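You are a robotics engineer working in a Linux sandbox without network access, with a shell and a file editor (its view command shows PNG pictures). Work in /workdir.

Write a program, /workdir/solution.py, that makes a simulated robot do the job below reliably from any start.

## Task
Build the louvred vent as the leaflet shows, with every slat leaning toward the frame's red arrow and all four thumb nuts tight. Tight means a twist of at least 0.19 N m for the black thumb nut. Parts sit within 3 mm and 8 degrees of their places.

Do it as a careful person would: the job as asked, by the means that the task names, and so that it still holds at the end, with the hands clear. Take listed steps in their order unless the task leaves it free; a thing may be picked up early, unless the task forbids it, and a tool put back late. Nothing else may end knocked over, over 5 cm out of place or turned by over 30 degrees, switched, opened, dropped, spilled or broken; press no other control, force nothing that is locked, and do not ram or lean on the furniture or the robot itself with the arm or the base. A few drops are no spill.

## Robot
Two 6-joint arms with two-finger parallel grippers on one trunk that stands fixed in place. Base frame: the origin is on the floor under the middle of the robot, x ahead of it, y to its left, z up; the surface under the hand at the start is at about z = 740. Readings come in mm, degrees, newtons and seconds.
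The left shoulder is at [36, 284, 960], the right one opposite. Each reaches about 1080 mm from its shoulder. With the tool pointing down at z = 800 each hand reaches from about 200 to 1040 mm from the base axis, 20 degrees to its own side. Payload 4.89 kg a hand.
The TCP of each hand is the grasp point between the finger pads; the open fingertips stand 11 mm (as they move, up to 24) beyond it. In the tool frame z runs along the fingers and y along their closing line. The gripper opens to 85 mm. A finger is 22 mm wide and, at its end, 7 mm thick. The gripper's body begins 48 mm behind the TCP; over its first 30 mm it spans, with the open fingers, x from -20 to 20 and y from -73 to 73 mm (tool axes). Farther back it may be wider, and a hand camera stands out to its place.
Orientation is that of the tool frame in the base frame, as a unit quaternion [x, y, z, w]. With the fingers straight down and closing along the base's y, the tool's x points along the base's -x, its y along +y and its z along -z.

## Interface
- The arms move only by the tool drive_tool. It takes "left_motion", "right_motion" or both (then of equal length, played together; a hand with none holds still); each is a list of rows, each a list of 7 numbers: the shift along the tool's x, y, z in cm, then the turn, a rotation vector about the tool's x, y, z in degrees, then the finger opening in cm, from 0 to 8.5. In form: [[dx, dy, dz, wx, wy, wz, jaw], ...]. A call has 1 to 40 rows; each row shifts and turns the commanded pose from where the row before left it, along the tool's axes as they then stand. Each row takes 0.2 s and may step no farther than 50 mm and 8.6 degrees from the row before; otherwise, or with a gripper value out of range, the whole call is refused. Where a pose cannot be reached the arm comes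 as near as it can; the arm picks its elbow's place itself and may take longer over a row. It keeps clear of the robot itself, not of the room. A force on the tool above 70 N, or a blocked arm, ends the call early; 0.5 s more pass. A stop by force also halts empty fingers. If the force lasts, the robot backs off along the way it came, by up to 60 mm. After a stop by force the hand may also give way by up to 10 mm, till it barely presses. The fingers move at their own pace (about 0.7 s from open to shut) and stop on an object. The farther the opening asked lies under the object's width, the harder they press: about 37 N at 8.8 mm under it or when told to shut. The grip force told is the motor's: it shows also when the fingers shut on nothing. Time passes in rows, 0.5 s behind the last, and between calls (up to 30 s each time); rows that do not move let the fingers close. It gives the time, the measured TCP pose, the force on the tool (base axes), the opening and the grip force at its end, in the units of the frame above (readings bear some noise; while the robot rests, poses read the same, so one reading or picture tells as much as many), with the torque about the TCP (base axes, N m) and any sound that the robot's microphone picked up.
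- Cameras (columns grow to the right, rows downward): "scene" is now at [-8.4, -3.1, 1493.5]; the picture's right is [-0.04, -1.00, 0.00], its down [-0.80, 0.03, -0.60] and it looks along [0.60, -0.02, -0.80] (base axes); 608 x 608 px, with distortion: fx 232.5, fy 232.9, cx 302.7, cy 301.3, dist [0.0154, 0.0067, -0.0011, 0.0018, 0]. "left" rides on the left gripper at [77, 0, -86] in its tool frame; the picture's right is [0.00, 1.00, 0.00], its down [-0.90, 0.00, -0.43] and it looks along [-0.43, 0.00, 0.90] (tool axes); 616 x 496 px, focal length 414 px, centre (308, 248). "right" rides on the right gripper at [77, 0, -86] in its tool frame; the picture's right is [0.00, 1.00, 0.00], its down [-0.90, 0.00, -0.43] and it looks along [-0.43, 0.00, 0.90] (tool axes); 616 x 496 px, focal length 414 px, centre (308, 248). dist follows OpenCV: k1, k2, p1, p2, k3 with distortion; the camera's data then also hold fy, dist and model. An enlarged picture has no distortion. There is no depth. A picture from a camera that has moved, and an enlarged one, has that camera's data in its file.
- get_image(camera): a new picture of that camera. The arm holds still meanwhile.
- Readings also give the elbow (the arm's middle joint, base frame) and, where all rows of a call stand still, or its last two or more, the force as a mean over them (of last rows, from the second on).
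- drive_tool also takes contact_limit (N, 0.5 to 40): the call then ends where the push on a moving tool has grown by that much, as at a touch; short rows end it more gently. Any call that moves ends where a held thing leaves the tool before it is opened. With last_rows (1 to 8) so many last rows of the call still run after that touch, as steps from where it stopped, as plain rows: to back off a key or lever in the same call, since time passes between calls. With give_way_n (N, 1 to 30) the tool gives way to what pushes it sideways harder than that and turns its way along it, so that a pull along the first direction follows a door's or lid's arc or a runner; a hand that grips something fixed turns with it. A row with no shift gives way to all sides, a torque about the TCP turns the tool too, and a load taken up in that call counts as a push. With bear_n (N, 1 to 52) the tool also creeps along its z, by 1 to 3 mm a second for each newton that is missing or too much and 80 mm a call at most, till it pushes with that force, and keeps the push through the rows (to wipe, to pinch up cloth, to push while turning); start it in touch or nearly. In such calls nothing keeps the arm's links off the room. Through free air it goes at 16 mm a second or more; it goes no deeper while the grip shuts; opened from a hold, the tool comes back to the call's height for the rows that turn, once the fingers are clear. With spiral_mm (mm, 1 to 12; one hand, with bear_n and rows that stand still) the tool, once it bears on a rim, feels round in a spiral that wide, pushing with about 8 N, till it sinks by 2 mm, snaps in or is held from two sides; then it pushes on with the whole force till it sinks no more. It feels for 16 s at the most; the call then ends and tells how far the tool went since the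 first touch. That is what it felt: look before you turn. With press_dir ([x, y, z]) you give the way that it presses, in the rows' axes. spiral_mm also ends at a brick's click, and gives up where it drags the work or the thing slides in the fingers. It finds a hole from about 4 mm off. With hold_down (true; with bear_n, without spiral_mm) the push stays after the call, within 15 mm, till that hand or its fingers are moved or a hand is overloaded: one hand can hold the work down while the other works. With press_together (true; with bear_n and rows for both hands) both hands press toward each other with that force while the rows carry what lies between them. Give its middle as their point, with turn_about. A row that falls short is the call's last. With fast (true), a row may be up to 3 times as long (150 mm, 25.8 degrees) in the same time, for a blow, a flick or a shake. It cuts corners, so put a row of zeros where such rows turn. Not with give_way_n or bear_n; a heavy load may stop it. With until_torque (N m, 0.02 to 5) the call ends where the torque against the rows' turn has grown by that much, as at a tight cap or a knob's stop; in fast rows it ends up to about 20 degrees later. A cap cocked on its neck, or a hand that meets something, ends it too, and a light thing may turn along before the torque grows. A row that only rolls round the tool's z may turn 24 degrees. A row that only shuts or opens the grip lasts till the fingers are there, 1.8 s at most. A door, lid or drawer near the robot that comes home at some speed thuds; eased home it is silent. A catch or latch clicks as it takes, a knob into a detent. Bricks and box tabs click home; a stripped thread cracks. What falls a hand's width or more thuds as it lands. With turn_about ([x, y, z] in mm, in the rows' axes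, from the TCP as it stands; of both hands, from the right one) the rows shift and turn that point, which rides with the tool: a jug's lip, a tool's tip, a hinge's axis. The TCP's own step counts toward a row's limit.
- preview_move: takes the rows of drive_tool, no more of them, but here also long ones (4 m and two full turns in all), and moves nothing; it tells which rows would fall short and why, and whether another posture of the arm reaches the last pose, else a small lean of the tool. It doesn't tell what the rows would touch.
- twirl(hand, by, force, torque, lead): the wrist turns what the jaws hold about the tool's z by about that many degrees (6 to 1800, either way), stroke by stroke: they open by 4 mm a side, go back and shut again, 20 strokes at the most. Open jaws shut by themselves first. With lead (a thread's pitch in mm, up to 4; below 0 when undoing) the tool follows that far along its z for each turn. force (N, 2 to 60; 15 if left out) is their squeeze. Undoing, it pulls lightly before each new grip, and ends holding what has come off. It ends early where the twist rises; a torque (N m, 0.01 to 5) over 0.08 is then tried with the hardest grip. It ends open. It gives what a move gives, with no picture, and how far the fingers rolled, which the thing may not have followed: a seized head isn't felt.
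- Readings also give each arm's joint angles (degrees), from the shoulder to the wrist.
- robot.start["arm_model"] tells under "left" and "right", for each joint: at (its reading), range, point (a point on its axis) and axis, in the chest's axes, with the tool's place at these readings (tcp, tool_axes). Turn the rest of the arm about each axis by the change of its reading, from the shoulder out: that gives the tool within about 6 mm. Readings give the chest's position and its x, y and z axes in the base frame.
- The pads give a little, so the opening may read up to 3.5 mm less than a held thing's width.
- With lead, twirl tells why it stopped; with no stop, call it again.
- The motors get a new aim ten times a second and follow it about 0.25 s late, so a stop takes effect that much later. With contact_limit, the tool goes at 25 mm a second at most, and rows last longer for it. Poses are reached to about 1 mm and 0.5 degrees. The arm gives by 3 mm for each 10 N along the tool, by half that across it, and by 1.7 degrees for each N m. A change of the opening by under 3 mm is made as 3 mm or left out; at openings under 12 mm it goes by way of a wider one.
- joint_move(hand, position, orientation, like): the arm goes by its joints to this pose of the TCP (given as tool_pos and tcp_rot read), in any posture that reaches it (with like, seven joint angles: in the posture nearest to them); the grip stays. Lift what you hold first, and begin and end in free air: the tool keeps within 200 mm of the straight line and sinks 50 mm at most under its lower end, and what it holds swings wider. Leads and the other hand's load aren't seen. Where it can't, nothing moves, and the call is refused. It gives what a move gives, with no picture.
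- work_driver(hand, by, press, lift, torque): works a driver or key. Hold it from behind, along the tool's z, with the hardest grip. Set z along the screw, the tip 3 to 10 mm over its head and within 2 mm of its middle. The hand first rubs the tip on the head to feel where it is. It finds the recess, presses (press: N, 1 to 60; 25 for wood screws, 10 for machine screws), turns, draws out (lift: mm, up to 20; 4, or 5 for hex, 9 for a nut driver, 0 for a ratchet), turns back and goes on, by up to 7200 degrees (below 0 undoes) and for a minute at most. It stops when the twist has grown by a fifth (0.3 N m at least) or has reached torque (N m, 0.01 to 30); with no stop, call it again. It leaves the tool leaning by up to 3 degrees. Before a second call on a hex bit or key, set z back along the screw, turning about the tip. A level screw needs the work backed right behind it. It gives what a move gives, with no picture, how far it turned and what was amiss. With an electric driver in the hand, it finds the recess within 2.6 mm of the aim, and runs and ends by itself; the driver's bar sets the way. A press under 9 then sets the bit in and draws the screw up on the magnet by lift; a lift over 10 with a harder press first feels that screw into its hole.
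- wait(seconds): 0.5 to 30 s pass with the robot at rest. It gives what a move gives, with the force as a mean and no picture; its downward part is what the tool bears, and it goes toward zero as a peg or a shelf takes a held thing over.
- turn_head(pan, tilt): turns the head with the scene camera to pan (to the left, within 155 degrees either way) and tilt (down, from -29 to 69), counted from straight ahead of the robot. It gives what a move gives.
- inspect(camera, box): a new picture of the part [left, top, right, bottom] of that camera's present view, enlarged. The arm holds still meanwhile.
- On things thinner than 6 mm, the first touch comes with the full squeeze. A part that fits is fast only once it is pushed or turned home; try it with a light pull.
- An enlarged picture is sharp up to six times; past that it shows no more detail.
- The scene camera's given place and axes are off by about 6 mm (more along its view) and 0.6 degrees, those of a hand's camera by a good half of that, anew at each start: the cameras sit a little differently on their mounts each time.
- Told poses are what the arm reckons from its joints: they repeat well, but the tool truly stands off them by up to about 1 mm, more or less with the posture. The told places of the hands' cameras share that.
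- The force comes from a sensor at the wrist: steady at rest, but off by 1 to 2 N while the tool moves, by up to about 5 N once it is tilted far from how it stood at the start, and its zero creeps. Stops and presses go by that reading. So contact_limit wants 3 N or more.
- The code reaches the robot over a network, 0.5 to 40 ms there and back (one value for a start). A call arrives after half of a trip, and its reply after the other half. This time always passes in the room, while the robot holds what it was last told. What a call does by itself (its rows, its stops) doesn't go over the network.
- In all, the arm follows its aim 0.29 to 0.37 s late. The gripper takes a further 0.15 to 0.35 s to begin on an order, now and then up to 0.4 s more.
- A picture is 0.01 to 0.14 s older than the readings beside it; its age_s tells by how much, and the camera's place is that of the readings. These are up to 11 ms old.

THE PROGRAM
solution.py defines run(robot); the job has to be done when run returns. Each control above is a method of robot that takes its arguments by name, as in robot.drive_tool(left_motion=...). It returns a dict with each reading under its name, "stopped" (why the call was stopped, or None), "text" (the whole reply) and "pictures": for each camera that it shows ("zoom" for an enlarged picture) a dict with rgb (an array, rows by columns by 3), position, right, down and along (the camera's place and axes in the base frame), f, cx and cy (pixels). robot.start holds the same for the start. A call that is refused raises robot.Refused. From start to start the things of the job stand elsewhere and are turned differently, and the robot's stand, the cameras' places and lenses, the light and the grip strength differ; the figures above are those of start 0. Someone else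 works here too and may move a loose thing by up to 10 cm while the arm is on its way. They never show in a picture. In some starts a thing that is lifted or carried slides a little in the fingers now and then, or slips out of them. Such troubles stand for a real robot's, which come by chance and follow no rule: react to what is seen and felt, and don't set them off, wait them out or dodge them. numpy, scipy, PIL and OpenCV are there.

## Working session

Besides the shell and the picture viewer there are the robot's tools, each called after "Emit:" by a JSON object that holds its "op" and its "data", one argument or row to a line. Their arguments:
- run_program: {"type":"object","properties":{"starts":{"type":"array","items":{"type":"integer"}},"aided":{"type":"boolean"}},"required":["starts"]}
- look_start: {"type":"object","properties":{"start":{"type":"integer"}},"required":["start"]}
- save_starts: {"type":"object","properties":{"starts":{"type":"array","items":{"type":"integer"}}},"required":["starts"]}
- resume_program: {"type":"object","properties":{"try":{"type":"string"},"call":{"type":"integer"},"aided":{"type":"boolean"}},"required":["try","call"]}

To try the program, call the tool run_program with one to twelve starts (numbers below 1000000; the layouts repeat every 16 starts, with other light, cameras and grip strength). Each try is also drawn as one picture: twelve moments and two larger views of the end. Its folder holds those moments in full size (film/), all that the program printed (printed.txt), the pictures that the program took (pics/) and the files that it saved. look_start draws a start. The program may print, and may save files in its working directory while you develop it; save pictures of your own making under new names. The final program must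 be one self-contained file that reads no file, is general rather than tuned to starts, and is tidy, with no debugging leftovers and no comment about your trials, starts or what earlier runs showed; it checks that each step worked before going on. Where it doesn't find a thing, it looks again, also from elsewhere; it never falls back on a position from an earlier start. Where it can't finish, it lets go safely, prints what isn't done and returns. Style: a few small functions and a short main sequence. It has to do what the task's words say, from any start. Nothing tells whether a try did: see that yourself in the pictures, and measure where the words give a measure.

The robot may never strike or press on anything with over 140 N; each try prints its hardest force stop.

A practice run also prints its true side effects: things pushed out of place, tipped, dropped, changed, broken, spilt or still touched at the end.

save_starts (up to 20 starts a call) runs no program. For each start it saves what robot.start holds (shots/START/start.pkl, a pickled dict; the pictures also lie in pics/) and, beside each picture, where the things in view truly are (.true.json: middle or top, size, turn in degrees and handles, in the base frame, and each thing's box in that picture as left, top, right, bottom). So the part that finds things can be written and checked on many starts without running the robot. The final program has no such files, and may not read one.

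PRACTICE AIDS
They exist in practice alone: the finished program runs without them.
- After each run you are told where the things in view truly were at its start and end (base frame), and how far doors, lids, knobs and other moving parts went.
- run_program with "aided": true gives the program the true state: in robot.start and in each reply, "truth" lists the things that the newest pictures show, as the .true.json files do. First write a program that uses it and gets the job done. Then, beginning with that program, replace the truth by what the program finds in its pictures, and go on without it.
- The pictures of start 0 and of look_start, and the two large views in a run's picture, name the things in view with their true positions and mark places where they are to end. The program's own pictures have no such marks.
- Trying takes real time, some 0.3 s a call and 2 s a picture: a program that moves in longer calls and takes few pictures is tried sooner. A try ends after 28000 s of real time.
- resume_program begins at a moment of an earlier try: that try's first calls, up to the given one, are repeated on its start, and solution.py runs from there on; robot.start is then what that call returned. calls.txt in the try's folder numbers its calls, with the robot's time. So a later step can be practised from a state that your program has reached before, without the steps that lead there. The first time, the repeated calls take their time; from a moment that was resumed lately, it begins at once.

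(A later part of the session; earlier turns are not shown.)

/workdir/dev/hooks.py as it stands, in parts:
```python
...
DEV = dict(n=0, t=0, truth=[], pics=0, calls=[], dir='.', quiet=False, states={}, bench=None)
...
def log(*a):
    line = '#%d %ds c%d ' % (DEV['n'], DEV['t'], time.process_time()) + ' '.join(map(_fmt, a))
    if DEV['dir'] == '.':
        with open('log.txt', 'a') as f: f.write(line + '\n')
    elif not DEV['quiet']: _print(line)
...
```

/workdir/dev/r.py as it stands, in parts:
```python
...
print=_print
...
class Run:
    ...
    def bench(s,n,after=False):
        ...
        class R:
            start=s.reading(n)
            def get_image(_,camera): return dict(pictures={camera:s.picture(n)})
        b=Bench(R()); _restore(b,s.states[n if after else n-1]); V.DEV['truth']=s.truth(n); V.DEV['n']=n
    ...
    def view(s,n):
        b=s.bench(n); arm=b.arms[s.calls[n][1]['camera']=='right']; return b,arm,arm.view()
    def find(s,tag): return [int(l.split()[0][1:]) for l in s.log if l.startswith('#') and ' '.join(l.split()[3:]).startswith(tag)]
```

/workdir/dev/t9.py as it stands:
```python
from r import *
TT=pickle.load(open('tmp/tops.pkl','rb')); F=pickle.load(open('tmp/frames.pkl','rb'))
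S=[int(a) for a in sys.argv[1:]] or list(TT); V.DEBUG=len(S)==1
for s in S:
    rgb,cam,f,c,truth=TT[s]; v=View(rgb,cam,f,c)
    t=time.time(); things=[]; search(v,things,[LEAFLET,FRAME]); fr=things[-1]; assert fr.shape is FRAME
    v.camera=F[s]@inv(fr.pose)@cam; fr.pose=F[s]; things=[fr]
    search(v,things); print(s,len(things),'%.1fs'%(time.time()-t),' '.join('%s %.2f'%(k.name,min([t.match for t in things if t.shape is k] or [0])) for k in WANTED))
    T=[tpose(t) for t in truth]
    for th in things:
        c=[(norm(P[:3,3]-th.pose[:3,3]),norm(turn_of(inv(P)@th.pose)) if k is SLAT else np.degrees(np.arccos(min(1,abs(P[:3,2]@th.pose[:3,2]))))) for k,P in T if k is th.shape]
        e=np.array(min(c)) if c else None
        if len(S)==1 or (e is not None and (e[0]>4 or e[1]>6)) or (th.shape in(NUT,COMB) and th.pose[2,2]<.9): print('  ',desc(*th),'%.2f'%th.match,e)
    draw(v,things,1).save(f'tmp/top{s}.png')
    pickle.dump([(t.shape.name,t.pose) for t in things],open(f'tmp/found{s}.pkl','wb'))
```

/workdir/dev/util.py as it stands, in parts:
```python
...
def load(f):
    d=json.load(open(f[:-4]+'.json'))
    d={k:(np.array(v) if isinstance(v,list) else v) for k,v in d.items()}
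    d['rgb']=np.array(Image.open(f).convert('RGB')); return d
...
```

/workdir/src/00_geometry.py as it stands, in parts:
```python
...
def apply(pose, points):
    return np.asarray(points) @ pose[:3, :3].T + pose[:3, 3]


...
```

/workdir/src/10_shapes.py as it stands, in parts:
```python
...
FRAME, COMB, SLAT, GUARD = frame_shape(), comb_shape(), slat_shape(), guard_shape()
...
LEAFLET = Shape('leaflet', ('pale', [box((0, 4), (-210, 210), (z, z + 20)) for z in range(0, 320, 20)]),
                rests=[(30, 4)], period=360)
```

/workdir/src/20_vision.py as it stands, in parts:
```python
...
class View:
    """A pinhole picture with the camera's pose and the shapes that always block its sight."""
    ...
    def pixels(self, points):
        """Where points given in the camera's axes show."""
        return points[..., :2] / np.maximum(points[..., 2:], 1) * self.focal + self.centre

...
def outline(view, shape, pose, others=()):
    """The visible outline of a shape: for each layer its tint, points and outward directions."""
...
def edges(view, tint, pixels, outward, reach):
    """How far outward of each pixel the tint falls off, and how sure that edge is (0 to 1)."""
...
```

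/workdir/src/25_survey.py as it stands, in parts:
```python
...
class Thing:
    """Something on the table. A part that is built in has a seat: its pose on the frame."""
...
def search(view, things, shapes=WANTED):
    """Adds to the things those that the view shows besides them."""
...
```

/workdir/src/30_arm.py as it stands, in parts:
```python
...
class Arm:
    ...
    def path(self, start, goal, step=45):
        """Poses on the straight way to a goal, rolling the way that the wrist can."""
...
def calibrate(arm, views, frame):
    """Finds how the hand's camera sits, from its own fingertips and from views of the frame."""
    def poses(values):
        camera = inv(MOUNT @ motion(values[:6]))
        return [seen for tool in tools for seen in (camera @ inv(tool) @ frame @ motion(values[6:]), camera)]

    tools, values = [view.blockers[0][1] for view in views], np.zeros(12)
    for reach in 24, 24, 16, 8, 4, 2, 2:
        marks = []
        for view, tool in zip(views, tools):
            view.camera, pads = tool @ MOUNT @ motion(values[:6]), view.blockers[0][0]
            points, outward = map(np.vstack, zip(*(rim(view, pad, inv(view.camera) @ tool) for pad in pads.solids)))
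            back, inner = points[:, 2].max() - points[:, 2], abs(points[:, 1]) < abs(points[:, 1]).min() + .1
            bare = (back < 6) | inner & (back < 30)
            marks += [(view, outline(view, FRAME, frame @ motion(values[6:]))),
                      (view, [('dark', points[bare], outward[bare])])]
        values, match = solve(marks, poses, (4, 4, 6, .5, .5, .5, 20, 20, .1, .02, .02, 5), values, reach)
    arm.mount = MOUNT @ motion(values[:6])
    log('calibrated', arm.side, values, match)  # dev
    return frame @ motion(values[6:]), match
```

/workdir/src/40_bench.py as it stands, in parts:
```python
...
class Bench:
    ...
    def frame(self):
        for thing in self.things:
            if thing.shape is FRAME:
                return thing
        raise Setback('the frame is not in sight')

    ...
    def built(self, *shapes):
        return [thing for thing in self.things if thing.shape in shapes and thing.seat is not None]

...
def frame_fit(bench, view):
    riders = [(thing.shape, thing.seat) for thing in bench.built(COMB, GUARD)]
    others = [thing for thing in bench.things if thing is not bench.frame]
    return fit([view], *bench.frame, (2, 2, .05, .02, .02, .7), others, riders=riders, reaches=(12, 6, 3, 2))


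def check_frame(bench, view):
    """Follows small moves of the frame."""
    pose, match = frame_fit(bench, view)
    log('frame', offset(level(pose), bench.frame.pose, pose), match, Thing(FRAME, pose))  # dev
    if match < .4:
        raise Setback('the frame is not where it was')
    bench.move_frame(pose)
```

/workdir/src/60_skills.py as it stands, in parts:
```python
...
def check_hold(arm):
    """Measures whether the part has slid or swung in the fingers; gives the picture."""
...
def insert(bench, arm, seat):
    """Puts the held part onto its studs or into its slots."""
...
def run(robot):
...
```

```bash
cd /workdir && export OMP_NUM_THREADS=1 && cat > dev/t19.py <<'EOF'
from r import *
r=Run(sys.argv[1]); V.DEV['quiet']=False
V.show=lambda *a:None
for n in r.find('calibrated'):
    idx=[i for i in range(n+1) if r.calls[i][0]=='get_image' and r.calls[i][1]['camera']!='scene'][-3:]
    vs=[r.view(i) for i in idx]; b,arm,_=vs[-1]
    calibrate(arm,[v for *_,v in vs],b.frame.pose)
for n in r.find('frame '):
    b,arm,v=r.view(n); t=time.process_time()
    try:
        if arm.load: check_hold(arm)
        check_frame(b,v)
    except Setback as e: print('SETBACK',e)
EOF
python dev/t19.py 015_start1 2>&1 | cut -c1-170 | head -80
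```

```text
#17 0s c1 calibrated left [-1.93 -0.71 -1.21  0.03 -0.16 -0.28 11.48  9.96 -0.    0.    0.   -0.58] 0.79
#24 0s c2 calibrated right [-1.13 -0.54 -0.94  0.09  0.14  0.03  0.4  -0.11 -0.   -0.    0.   -0.03] 0.83
#46 0s c3 hold 0.0 -0.0 1.6 0.0 0.0 -0.2 0.74 0.79 TRUE [ 1.4  0.4 -1.4] tilt 0 height 21
#46 0s c3 frame -0.7 0.1 -0.0 -0.0 0.0 -0.0 0.89 frame [724.9 -79.  740. ] yaw -90.0 tilt 0.0 pitch -0.0 (true [ 0.1 -1.  -0. ] y-90 t0)
#57 0s c3 frame 0.1 0.2 -0.0 -0.0 0.0 0.0 0.73 frame [725.1 -79.  740. ] yaw -89.9 tilt 0.0 pitch -0.0 (true [-0.1 -1.  -0. ] y-90 t0)
#68 0s c4 hold 0.0 0.0 1.4 0.2 0.0 0.1 0.75 0.78 TRUE [ 0.7  0.7 -1.8] tilt 1 height 22
#68 0s c4 frame 0.2 0.1 -0.0 -0.0 0.0 0.0 0.75 frame [725.3 -79.2 740. ] yaw -89.9 tilt 0.0 pitch -0.0 (true [-0.3 -0.8 -0. ] y-90 t0)
#79 0s c4 frame -0.0 -0.1 -0.0 0.0 0.0 -0.0 0.63 frame [725.2 -79.2 740. ] yaw -89.9 tilt 0.0 pitch -0.0 (true [-0.2 -0.8  0. ] y-90 t0)
#100 0s c5 hold -0.0 -0.1 -0.0 0.1 -0.0 0.1 0.75 0.75 TRUE [0.7 0.9 0.2] tilt 0 height 40
#100 0s c5 frame 0.2 -0.0 0.0 -0.0 0.0 -0.0 0.59 frame [725.1 -79.5 740. ] yaw -89.9 tilt 0.0 pitch -0.0 (true [-0.1 -0.5  0. ] y-90 t0)
#110 0s c5 frame 0.2 0.5 -0.0 -0.0 0.0 -0.0 0.65 frame [725.1 -79.5 739.9] yaw -89.8 tilt 0.0 pitch 0.0 (true [-0.1 -0.5  0.1] y-90 t0)
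#121 0s c5 hold -0.0 0.1 -0.0 -0.4 -0.0 -0.1 0.74 0.74 TRUE [-0.3 -1.  -1. ] tilt 1 height 41
#121 0s c6 frame 0.6 -0.0 -0.0 -0.0 0.0 -0.1 0.55 frame [725.  -79.9 739.9] yaw -90.0 tilt 0.0 pitch -0.0 (true [ 0.  -0.1  0.1] y-90 t0)
#131 0s c6 frame -0.1 0.0 -0.0 -0.0 0.0 0.1 0.61 frame [725.2 -79.5 739.9] yaw -89.9 tilt 0.0 pitch -0.0 (true [-0.2 -0.5  0.1] y-90 t0)
#142 0s c6 hold -0.6 0.0 5.5 -0.1 -0.0 -0.1 0.61 0.70 TRUE [-0.2 -0.6  0.2] tilt 0 height 41
#142 0s c7 frame 0.0 -0.1 -0.0 0.0 0.0 -0.1 0.54 frame [725.1 -79.4 739.9] yaw -90.0 tilt 0.0 pitch -0.0 (true [-0.1 -0.6  0.1] y-90 t0)
#153 0s c7 frame 0.3 -0.1 0.0 0.0 0.0 0.1 0.63 frame [725.1 -79.7 739.9] yaw -89.8 tilt 0.0 pitch 0.0 (true [-0.1 -0.3  0.1] y-90 t0)
#165 0s c7 hold -0.0 0.1 -0.0 -0.3 -0.0 -0.1 0.74 0.74 TRUE [ 0.3 -1.2 -0.5] tilt 0 height 40
#165 0s c8 frame -0.2 0.2 -0.0 0.0 0.0 -0.1 0.53 frame [725.3 -79.4 739.9] yaw -90.0 tilt 0.0 pitch 0.0 (true [-0.3 -0.6  0.1] y-90 t0)
#175 0s c8 frame 0.1 -0.3 -0.0 0.0 0.0 0.1 0.58 frame [725.2 -79.4 739.9] yaw -89.9 tilt 0.0 pitch 0.0 (true [-0.2 -0.6  0.1] y-90 t0)
#187 0s c8 hold -0.0 0.1 -0.0 -0.4 -0.0 -0.1 0.74 0.74 TRUE [-0.1 -0.3  0.2] tilt 1 height 40
#187 0s c9 frame -0.1 0.2 -0.0 -0.0 -0.0 -0.1 0.54 frame [725.4 -79.2 739.8] yaw -90.0 tilt 0.0 pitch 0.0 (true [-0.4 -0.8  0.2] y-90 t0)
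#197 0s c9 frame 0.3 -0.5 -0.0 0.0 0.0 0.1 0.60 frame [725.  -79.5 739.8] yaw -89.8 tilt 0.0 pitch 0.0 (true [ 0.  -0.5  0.2] y-90 t0)
#208 0s c9 hold 0.0 -0.1 0.0 0.0 0.0 0.1 0.74 0.74 TRUE [-0.1  0.5 -0.4] tilt 0 height 41
#208 0s c10 frame -0.5 -1.2 -0.0 0.0 0.0 0.6 0.50 frame [723.8 -78.8 739.8] yaw -89.3 tilt 0.0 pitch 0.0 (true [ 1.2 -1.2  0.2] y-90 t0)
#218 0s c10 frame 0.9 0.5 0.0 -0.0 0.0 -0.0 0.57 frame [725.2 -79.7 739.8] yaw -89.8 tilt 0.0 pitch 0.0 (true [-0.2 -0.3  0.2] y-90 t0)
#230 0s c10 hold 0.0 0.2 0.0 0.8 -2.4 0.3 0.57 0.65 TRUE [-0.1  0.5 -0.3] tilt 2 height 41
#230 0s c11 frame -0.2 -1.4 -0.0 0.0 0.0 0.5 0.51 frame [723.6 -79.1 739.8] yaw -89.3 tilt 0.0 pitch -0.0 (true [ 1.4 -0.9  0.2] y-90 t0)
#239 0s c11 frame 0.3 0.5 0.0 -0.0 0.0 0.0 0.54 frame [725.2 -79.4 739.8] yaw -89.8 tilt 0.0 pitch -0.0 (true [-0.2 -0.6  0.2] y-90 t0)
#251 0s c11 hold 0.2 0.1 1.4 -0.4 -3.4 -0.0 0.57 0.71 TRUE [ 0.5 -0.3 -0.4] tilt 3 height 49
#251 0s c12 frame 0.8 1.6 0.0 0.0 0.0 -0.6 0.45 frame [726.7 -80.  739.8] yaw -90.4 tilt 0.0 pitch -0.0 (true [-1.7 -0.   0.2] y-90 t0)
#261 0s c12 frame 0.1 -0.6 0.0 0.0 0.0 0.1 0.62 frame [724.8 -80.1 739.8] yaw -89.9 tilt 0.0 pitch -0.0 (true [0.2 0.1 0.2] y-90 t0)
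#272 0s c13 hold -0.0 0.0 0.3 0.3 -0.0 0.0 0.73 0.75 TRUE [-0.8 -0.2 -0.2] tilt 1 height 47
#272 0s c13 frame 0.4 0.3 0.0 0.0 -0.0 0.1 0.51 frame [725.1 -80.2 739.8] yaw -89.9 tilt 0.0 pitch -0.0 (true [-0.1  0.2  0.2] y-90 t0)
#283 0s c13 frame 0.1 -0.3 0.0 0.0 0.0 0.1 0.52 frame [725.  -80.2 739.9] yaw -89.9 tilt 0.0 pitch 0.0 (true [0.  0.2 0.1] y-90 t0)
#295 0s c14 hold -0.0 -0.0 -0.0 0.0 0.0 0.0 0.82 0.82 TRUE [-0.   0.4 -0.7] tilt 0 height 47
#295 0s c14 frame 0.3 0.4 -0.0 -0.0 0.0 -0.0 0.51 frame [725.5 -80.2 739.9] yaw -90.0 tilt 0.0 pitch 0.0 (true [-0.5  0.2  0.1] y-90 t0)
#307 0s c14 frame -0.2 0.7 0.0 -0.0 -0.0 0.0 0.62 frame [725.5 -79.9 739.9] yaw -89.9 tilt 0.0 pitch -0.0 (true [-0.5 -0.1  0.1] y-90 t0)
#318 0s c15 hold 0.0 -0.0 0.0 -0.1 -0.0 0.0 0.78 0.78 TRUE [ 0.2  0.4 -0. ] tilt 0 height 46
#318 0s c15 frame 0.2 -0.2 -0.0 0.0 0.0 0.0 0.52 frame [724.8 -80.  739.9] yaw -89.9 tilt 0.0 pitch -0.0 (true [ 0.2 -0.   0.1] y-90 t0)
#329 0s c16 frame -0.1 -0.2 0.0 0.0 0.0 0.1 0.64 frame [724.9 -79.9 739.9] yaw -89.9 tilt 0.0 pitch 0.0 (true [ 0.1 -0.1  0.1] y-90 t0)
#340 0s c16 hold 0.0 -0.0 -0.2 0.1 0.0 0.0 0.74 0.75 TRUE [0.3 0.  0.2] tilt 0 height 46
#340 0s c16 frame 0.8 0.7 0.0 -0.0 -0.0 0.1 0.55 frame [725.8 -80.4 739.9] yaw -89.8 tilt 0.0 pitch 0.0 (true [-0.8  0.4  0.1] y-90 t0)
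#352 0s c17 frame 0.0 0.3 0.0 -0.0 0.0 0.0 0.52 frame [725.6 -80.3 739.9] yaw -89.8 tilt 0.0 pitch 0.0 (true [-0.6  0.3  0.1] y-90 t0)
#363 0s c17 hold 0.0 0.0 0.3 -0.1 0.0 -0.0 0.80 0.90 TRUE [-0.9  0.1 -0.1] tilt 0 height 22
#363 0s c17 frame 0.0 -0.0 0.0 0.0 -0.0 0.0 0 frame [725.1 -79.9 739.9] yaw -89.9 tilt 0.0 pitch 0.0 (true [-0.1 -0.1  0.1] y-90 t0)
SETBACK the frame is not where it was
#373 0s c18 frame -0.4 1.0 0.0 0.0 -0.0 -0.0 0.66 frame [726.1 -79.6 739.9] yaw -90.0 tilt 0.0 pitch 0.0 (true [-1.1 -0.4  0.1] y-90 t0)
#384 0s c18 hold -0.2 0.0 -0.4 0.0 3.4 -0.0 0.56 0.69 
#384 0s c18 frame 0.7 -0.1 -0.0 -0.0 -0.0 0.2 0.58 frame [725.2 -80.3 739.9] yaw -89.8 tilt 0.0 pitch 0.0 (true [-0.2  0.3  0.1] y-90 t0)
#397 0s c19 frame -1.1 -0.7 -0.0 0.0 0.0 0.2 0.69 frame [724.5 -79.1 739.9] yaw -89.8 tilt 0.0 pitch 0.0 (true [ 0.5 -0.9  0.1] y-90 t0)
#409 0s c19 hold -0.0 0.0 -0.0 0.1 3.9 0.0 0.74 0.80 
#409 0s c19 frame 0.6 0.1 -0.0 0.0 0.0 0.1 0.56 frame [724.5 -79.7 739.9] yaw -89.7 tilt 0.0 pitch 0.0 (true [ 0.5 -0.3  0.1] y-90 t0)
#421 0s c20 frame -0.3 -0.2 -0.0 -0.0 0.0 0.0 0.61 frame [724.2 -79.3 739.9] yaw -89.7 tilt 0.0 pitch 0.0 (true [-0.2 -0.7  0.1] y-90 t0)
#433 0s c20 hold -0.2 0.0 -0.3 0.1 3.7 0.0 0.72 0.82 
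#433 0s c20 frame -0.1 -0.0 -0.0 -0.0 0.0 0.1 0.64 frame [724.3 -79.1 739.9] yaw -89.8 tilt 0.0 pitch -0.0 (true [-0.3 -0.9  0.1] y-90 t0)
#435 0s c21 hold 1.1 -0.0 -1.5 0.1 -0.0 0.0 0.80 0.84 
#435 0s c21 frame 0.1 -0.2 -0.0 -0.0 0.0 0.1 0.60 frame [724.2 -79.1 739.9] yaw -89.8 tilt 0.0 pitch -0.0 (true [-0.2 -0.9  0.1] y-90 t0)
#448 0s c21 frame 2.1 -0.7 -0.0 0.0 0.0 -0.2 0.49 frame [723.6 -81.1 739.9] yaw -90.1 tilt 0.0 pitch -0.0 (true [0.4 2.1 0.1] y-90 t0)
#462 0s c22 hold -0.1 -0.0 -0.8 0.0 4.5 0.0 0.45 0.72 
#462 0s c22 frame -1.4 0.7 -0.0 0.0 -0.0 0.0 0.52 frame [724.3 -79.7 739.9] yaw -90.1 tilt 0.0 pitch -0.0 (true [-0.3  0.7  0.1] y-90 t0)
#464 0s c22 hold 0.8 -0.0 -1.1 -0.0 -0.0 0.0 0.72 0.72 
#464 0s c23 frame 0.2 0.2 -0.0 -0.0 -0.0 0.0 0.53 frame [724.4 -79.7 739.8] yaw -90.1 tilt 0.0 pitch -0.0 (true [-0.4  0.7  0.2] y-90 t0)
#475 0s c23 frame -0.7 -0.2 -0.0 -0.0 -0.0 0.0 0.46 frame [724.1 -78.8 739.8] yaw -90.1 tilt 0.0 pitch -0.0 (true [-0.1 -0.2  0.2] y-90 t0)
```

```bash
cd /workdir && export OMP_NUM_THREADS=1 && cat > tmp/prof.py <<'EOF'
import sys; sys.path.insert(0,'dev')
from r import *
import cProfile,pstats
TT=pickle.load(open('tmp/tops.pkl','rb')); F=pickle.load(open('tmp/frames.pkl','rb'))
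s=21
rgb,cam,f,c,truth=TT[s]; v=View(rgb,cam,f,c)
things=[]; search(v,things,[LEAFLET,FRAME]); fr=things[-1]
v.camera=F[s]@inv(fr.pose)@cam; fr.pose=F[s]; things=[fr]
V.DEBUG=True
cProfile.run('search(v,things)','tmp/prof.out')
pstats.Stats('tmp/prof.out').sort_stats('cumtime').print_stats(16)
EOF
python tmp/prof.py 2>&1 | cut -c1-150
```

```text
#0 0s c4 PRINT     leaflet 65728 [952.55  28.09 744.01] 0.83 66935
#0 0s c4 PRINT     guard 23535 [ 822.52 -312.01  740.  ] 0.86 23535
#0 0s c5 PRINT     guard 8405 [785.27 269.49 740.  ] 0.20 7215
#0 0s c6 PRINT     pin plate 20987 [ 604.25 -310.33  740.  ] 0.82 20987
#0 0s c7 PRINT     pin plate 15837 [773.68 274.61 740.  ] 0.23 15300
#0 0s c7 PRINT     rack 15837 [775.59 265.1  740.  ] 0.57 19155
#0 0s c9 PRINT     comb 5391 [562.79 230.3  750.  ] 0.89 5391
#0 0s c11 PRINT     comb 5194 [624.09 242.79 750.  ] 0.88 5194
#0 0s c12 PRINT     slat 6144 [775.85 377.9  769.  ] 0.71 3884
#0 0s c13 PRINT     slat 5015 [895.79 -51.55 743.4 ] 0.92 5015
#0 0s c15 PRINT     slat 4828 [717.06 482.87 743.41] 0.93 4828
#0 0s c16 PRINT     slat 4158 [502.83 198.72 743.41] 0.94 4158
#0 0s c17 PRINT     slat 2260 [775.16 347.15 769.  ] 0.70 2260
#0 0s c19 PRINT     slat 1099 [774.7  153.91 769.01] 0.80 1099
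#0 0s c20 PRINT     slat 917 [775.38 274.85 769.  ] 0.67 917
#0 0s c21 PRINT     slat 493 [866.23 301.94 769.  ] 0.59 493
#0 0s c21 PRINT     nut 697 [ 593.52 -290.53  748.  ] 0.72 697
#0 0s c22 PRINT     nut 520 [ 617.96 -497.16  748.  ] 0.66 520
#0 0s c22 PRINT     nut 519 [ 688.16 -440.48  748.  ] 0.65 519
#0 0s c22 PRINT     nut 496 [575.38 -79.69 748.  ] 0.68 496
#0 0s c23 PRINT     nut 494 [ 789.9  -329.32  750.6 ] 0.23 194
#0 0s c23 PRINT     nut 279 [755.89 278.   748.  ] 0.39 120
#0 0s c23 PRINT     nut 252 [ 698.4  -144.75  753.  ] 0.38 9
#0 0s c24 PRINT     sleeve 896 [ 634.81 -448.19  747.  ] 0.49 896
#0 0s c24 PRINT     sleeve 668 [ 858.17 -160.93  763.  ] 0.62 668
#0 0s c24 PRINT     sleeve 641 [ 680.41 -323.12  763.  ] 0.68 641
#0 0s c24 PRINT     sleeve 252 [ 725.54 -131.5   747.  ] 0.21 252
#0 0s c25 PRINT     sleeve 21 [ 653.94 -104.86  747.  ] 0.18 36
#0 0s c25 PRINT     sleeve 20 [667.68 -24.18 747.  ] 0.40 30
#0 0s c25 PRINT     sleeve 20 [652.74 -49.71 747.  ] 0.22 33
Thu Dec 24 06:01:14 2026    tmp/prof.out

         2611597 function calls (2609856 primitive calls) in 22.855 seconds

   Ordered by: cumulative time
   List reduced from 270 to 16 due to restriction <16>

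   ncalls  tottime  percall  cumtime  percall filename:lineno(function)
        1    0.000    0.000   22.855   22.855 {built-in method builtins.exec}
        1    0.000    0.000   22.855   22.855 <string>:1(<module>)
        1    0.032    0.032   22.855   22.855 /workdir/src/25_survey.py:130(search)
       30    0.008    0.000   21.467    0.716 /workdir/src/25_survey.py:91(identify)
      190    0.089    0.000   15.996    0.084 /workdir/src/25_survey.py:70(guesses)
       94    3.461    0.037   15.533    0.165 /workdir/src/20_vision.py:147(slide)
      160    0.028    0.000    4.339    0.027 /workdir/src/20_vision.py:108(fit)
      650    0.214    0.000    3.584    0.006 /workdir/src/20_vision.py:47(outline)
```

```bash
cd /workdir && export OMP_NUM_THREADS=1 && cat >> dev/r.py <<'EOF'
def matches(view,items,others,scale=2,reach=2):
    """overlay: green = on an edge, red = not"""
    im=cv2.resize(view.rgb.clip(0,255).astype('u1'),None,fx=scale,fy=scale,interpolation=cv2.INTER_CUBIC); stats=[]
    for shape,pose in items:
        for tint,pts,out in outline(view,shape,pose,[o for o in others if shape is items[0][0] or o[0] is not shape]):
            px=view.pixels(apply(inv(view.camera)@pose,pts)); off,sure=edges(view,tint,px,out,reach); m=sure*np.exp(-.5*off**2/1.2**2)
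            stats.append('%s/%s %d %.2f'%(shape.name,tint,len(m),m.mean()))
            for (u,v),k in zip((px+.5)*scale-.5,m): cv2.circle(im,(int(round(u)),int(round(v))),1,(int(255*(1-k)),int(255*k),0),-1)
    return Image.fromarray(im),stats
EOF
cat > dev/t20.py <<'EOF'
from r import *
r=Run(sys.argv[1]); ims=[]
for n in map(int,sys.argv[2:]):
    b,arm,v=r.view(n)
    if arm.load: check_hold(arm)
    pose,m=frame_fit(b,v); log(Thing(FRAME,pose),m)
    im,st=matches(v,[(FRAME,pose)]+[(t.shape,pose@t.seat) for t in b.built(COMB,GUARD)],[t for t in b.things if t is not b.frame]); print(st); im.save(f'tmp/m{n}.png')
EOF
python dev/t20.py 015_start1 208 251 448 2>&1 | cut -c1-170
```

```text
#208 0s c0 hold 0.0 -0.1 0.0 0.0 0.0 0.1 0.74 0.74 TRUE [-0.1  0.5 -0.4] tilt 0 height 41
#208 0s c1 frame [723.8 -78.8 739.8] yaw -89.3 tilt 0.0 pitch 0.0 (true [ 1.2 -1.2  0.2] y-90 t0) 0.50
['frame/bright 52 0.59', 'frame/red 32 0.80', 'frame/metal 60 0.35', 'comb/black 152 0.51', 'comb/bright 17 0.04']
#251 0s c2 hold 0.2 0.1 1.4 -0.4 -3.4 -0.0 0.57 0.71 TRUE [ 0.5 -0.3 -0.4] tilt 3 height 49
#251 0s c2 frame [726.7 -80.  739.8] yaw -90.4 tilt 0.0 pitch -0.0 (true [-1.7 -0.   0.2] y-90 t0) 0.45
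['frame/bright 37 0.40', 'frame/red 31 0.61', 'frame/metal 58 0.28', 'comb/black 141 0.52', 'comb/bright 17 0.06']
#448 0s c4 frame [723.6 -81.1 739.9] yaw -90.1 tilt 0.0 pitch -0.0 (true [0.4 2.1 0.1] y-90 t0) 0.49
['frame/bright 34 0.43', 'guard/grey 43 0.55']
```

View /workdir/tmp/m208.png

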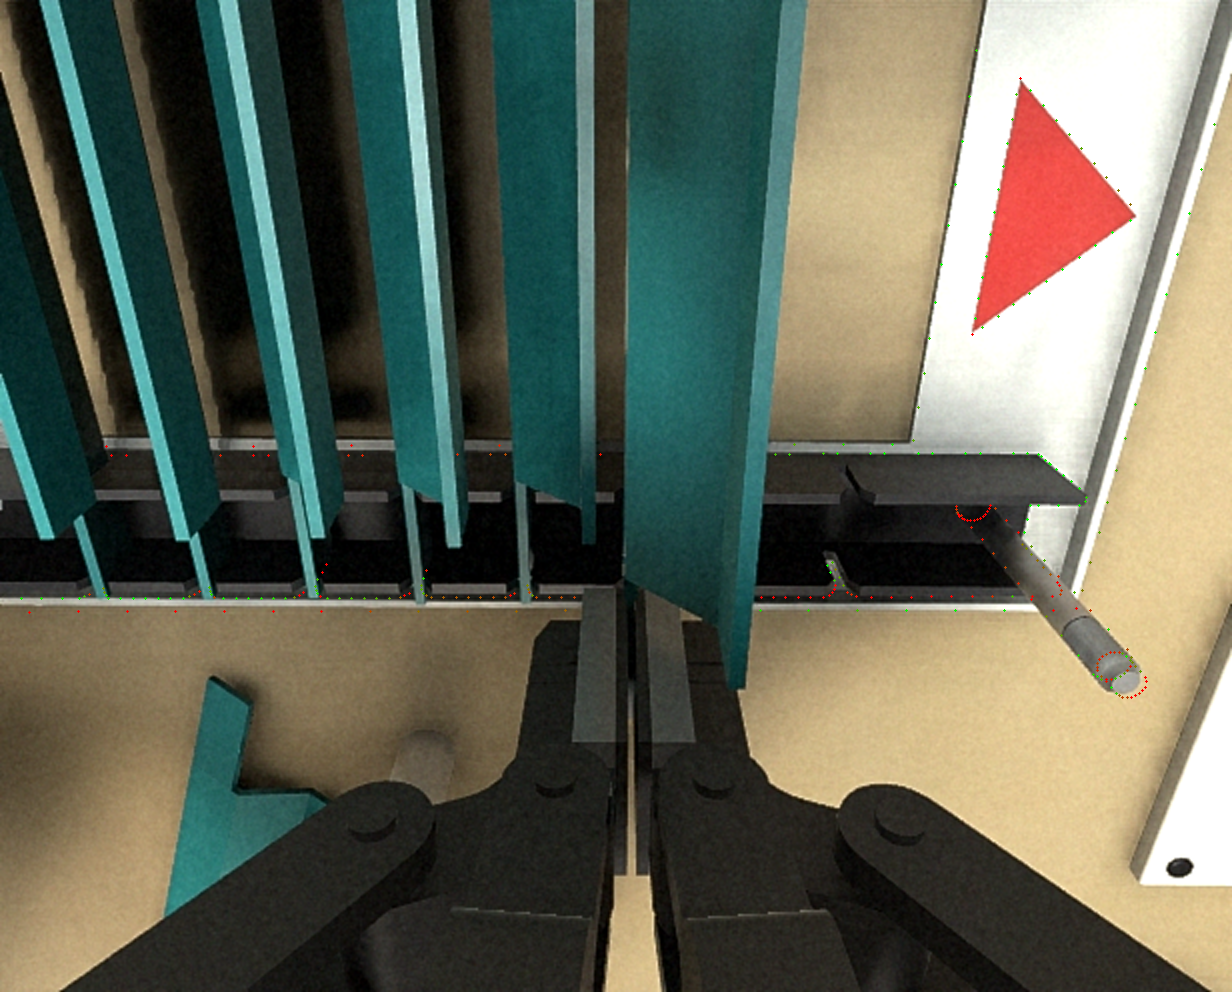

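```bash
cd /workdir && export OMP_NUM_THREADS=1 && python dev/t9.py 26 | grep -i "sleeve" | cut -c1-120; python dev/t9.py 27 | grep -i "sleeve\|nut\|slat" | cut -c1-120; python -c "
from PIL import Image
a=Image.open('tmp/top26.png'); print(a.size); a.crop((150,150,1400,760)).save('tmp/a.png')"
```

```text
#0 0s c20 PRINT     sleeve 465 [ 609.78 -517.72  763.  ] 0.72 465
#0 0s c20 PRINT     sleeve 457 [845.96 -56.84 747.  ] 0.22 455
#0 0s c21 PRINT     sleeve 413 [ 519.39 -385.51  763.  ] 0.60 394
#0 0s c21 PRINT     sleeve 243 [ 558.31 -175.34  763.  ] 0.69 243
#0 0s c21 PRINT     sleeve 26 [ 593.22 -277.07  763.  ] 0.50 26
26 22 20.6s leaflet 0.85 frame 0.80 guard 0.88 pin plate 0.84 rack 0.67 comb 0.91 slat 0.72 nut 0.73 sleeve 0.60
   sleeve  [ 609.8 -517.7  763. ] yaw   -0.2 tilt    0.0 pitch  -0.0 0.72 [1.25 0.  ]
   sleeve  [ 558.3 -175.3  763. ] yaw   -0.1 tilt    0.0 pitch  -0.0 0.69 [0.73 0.  ]
   sleeve  [ 519.4 -385.5  763. ] yaw   -0.1 tilt   -0.0 pitch   0.0 0.60 [0.78 0.  ]
#0 0s c10 PRINT     slat 7827 [1046.6   361.58  743.4 ] 0.86 4766
#0 0s c10 PRINT     slat 4851 [827.11 509.54 743.4 ] 0.88 4851
#0 0s c11 PRINT     slat 4122 [627.92 354.3  743.4 ] 0.94 4122
#0 0s c12 PRINT     slat 3061 [876.   346.72 769.  ] 0.77 3061
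#0 0s c13 PRINT     slat 2212 [960.24 134.5  769.  ] 0.74 2212
#0 0s c14 PRINT     slat 1098 [876.25 184.32 769.  ] 0.77 1098
#0 0s c15 PRINT     slat 1075 [876.29 214.63 769.  ] 0.74 1075
#0 0s c16 PRINT     slat 956 [875.45 274.98 769.  ] 0.73 956
#0 0s c17 PRINT     nut 1087 [1182.57  303.37  750.6 ] 0.56 90
#0 0s c17 PRINT     nut 797 [ 698.38 -272.35  748.  ] 0.74 797
#0 0s c17 PRINT     nut 795 [ 886.92 -390.22  753.  ] 0.24 398
#0 0s c17 PRINT     nut 750 [ 640.01 -412.31  750.6 ] 0.63 731
#0 0s c18 PRINT     nut 577 [ 714.54 -493.76  748.  ] 0.72 577
#0 0s c18 PRINT     nut 552 [ 724.33 -163.69  748.  ] 0.67 552
#0 0s c18 PRINT     nut 325 [863.98 271.74 750.6 ] 0.44 220
#0 0s c18 PRINT     nut 260 [918.2  183.74 753.  ] 0.40 145
#0 0s c19 PRINT     nut 257 [861.69 216.12 748.  ] 0.39 163
#0 0s c19 PRINT     sleeve 1087 [1113.53  309.16  763.  ] 0.07 82
#0 0s c19 PRINT     sleeve 503 [ 793.49 -257.13  763.  ] 0.68 503
#0 0s c20 PRINT     sleeve 475 [795.59 -23.76 747.  ] 0.13 3
#0 0s c20 PRINT     sleeve 417 [ 773.43 -485.7   763.  ] 0.69 417
#0 0s c20 PRINT     sleeve 335 [ 620.18 -357.52  763.  ] 0.48 281
#0 0s c20 PRINT     sleeve 213 [1176.31  526.95  747.  ] 0.25 211
#0 0s c21 PRINT     sleeve 207 [ 860.22 -144.33  747.  ] 0.22 207
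#0 0s c21 PRINT     sleeve 144 [ 796.03 -424.62  763.  ] 0.66 151
#0 0s c21 PRINT     sleeve 58 [966.62  80.81 747.  ] 0.34 58
27 22 20.8s leaflet 0.54 frame 0.75 guard 0.89 pin plate 0.80 rack 0.66 comb 0.93 slat 0.73 nut 0.63 sleeve 0.66
   slat    [627.9 354.3 743.4] yaw  170.3 tilt   65.4 pitch   0.0 0.94 [1.14 0.66]
   slat    [827.1 509.5 743.4] yaw   93.6 tilt   65.2 pitch  -0.1 0.88 [1.37 0.9 ]
   slat    [1046.6  361.6  743.4] yaw   91.5 tilt   65.3 pitch  -0.0 0.86 [1.76 0.87]
   slat    [876.  346.7 769. ] yaw   89.8 tilt    3.1 pitch   0.1 0.77 [1.04 0.28]
   slat    [876.2 184.3 769. ] yaw  -90.3 tilt   -1.3 pitch   0.0 0.77 [1.82 4.33]
   slat    [960.2 134.5 769. ] yaw   98.2 tilt   16.9 pitch  -0.2 0.74 [18.32  1.16]
   slat    [876.3 214.6 769. ] yaw  -90.1 tilt   -2.6 pitch   0.1 0.74 [2.07 5.58]
   slat    [875.5 275.  769. ] yaw  -89.9 tilt   -3.0 pitch  -0.0 0.73 [2.03 6.  ]
   nut     [ 698.4 -272.3  748. ] yaw   -0.9 tilt    0.0 pitch   0.0 0.74 None
   nut     [ 714.5 -493.8  748. ] yaw    0.5 tilt    0.0 pitch   0.0 0.72 None
   nut     [ 724.3 -163.7  748. ] yaw   -0.5 tilt    0.0 pitch   0.0 0.67 None
   nut     [ 640.  -412.3  750.6] yaw -154.3 tilt   42.0 pitch  -0.0 0.63 None
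   sleeve  [ 773.4 -485.7  763. ] yaw   -0.0 tilt    0.0 pitch  -0.0 0.69 [0.64 0.  ]
   sleeve  [ 793.5 -257.1  763. ] yaw   -0.2 tilt    0.0 pitch  -0.0 0.68 [0.51 0.  ]
   sleeve  [ 796.  -424.6  763. ] yaw    0.3 tilt    0.0 pitch  -0.0 0.66 [0.38 0.  ]
(1560, 900)
```

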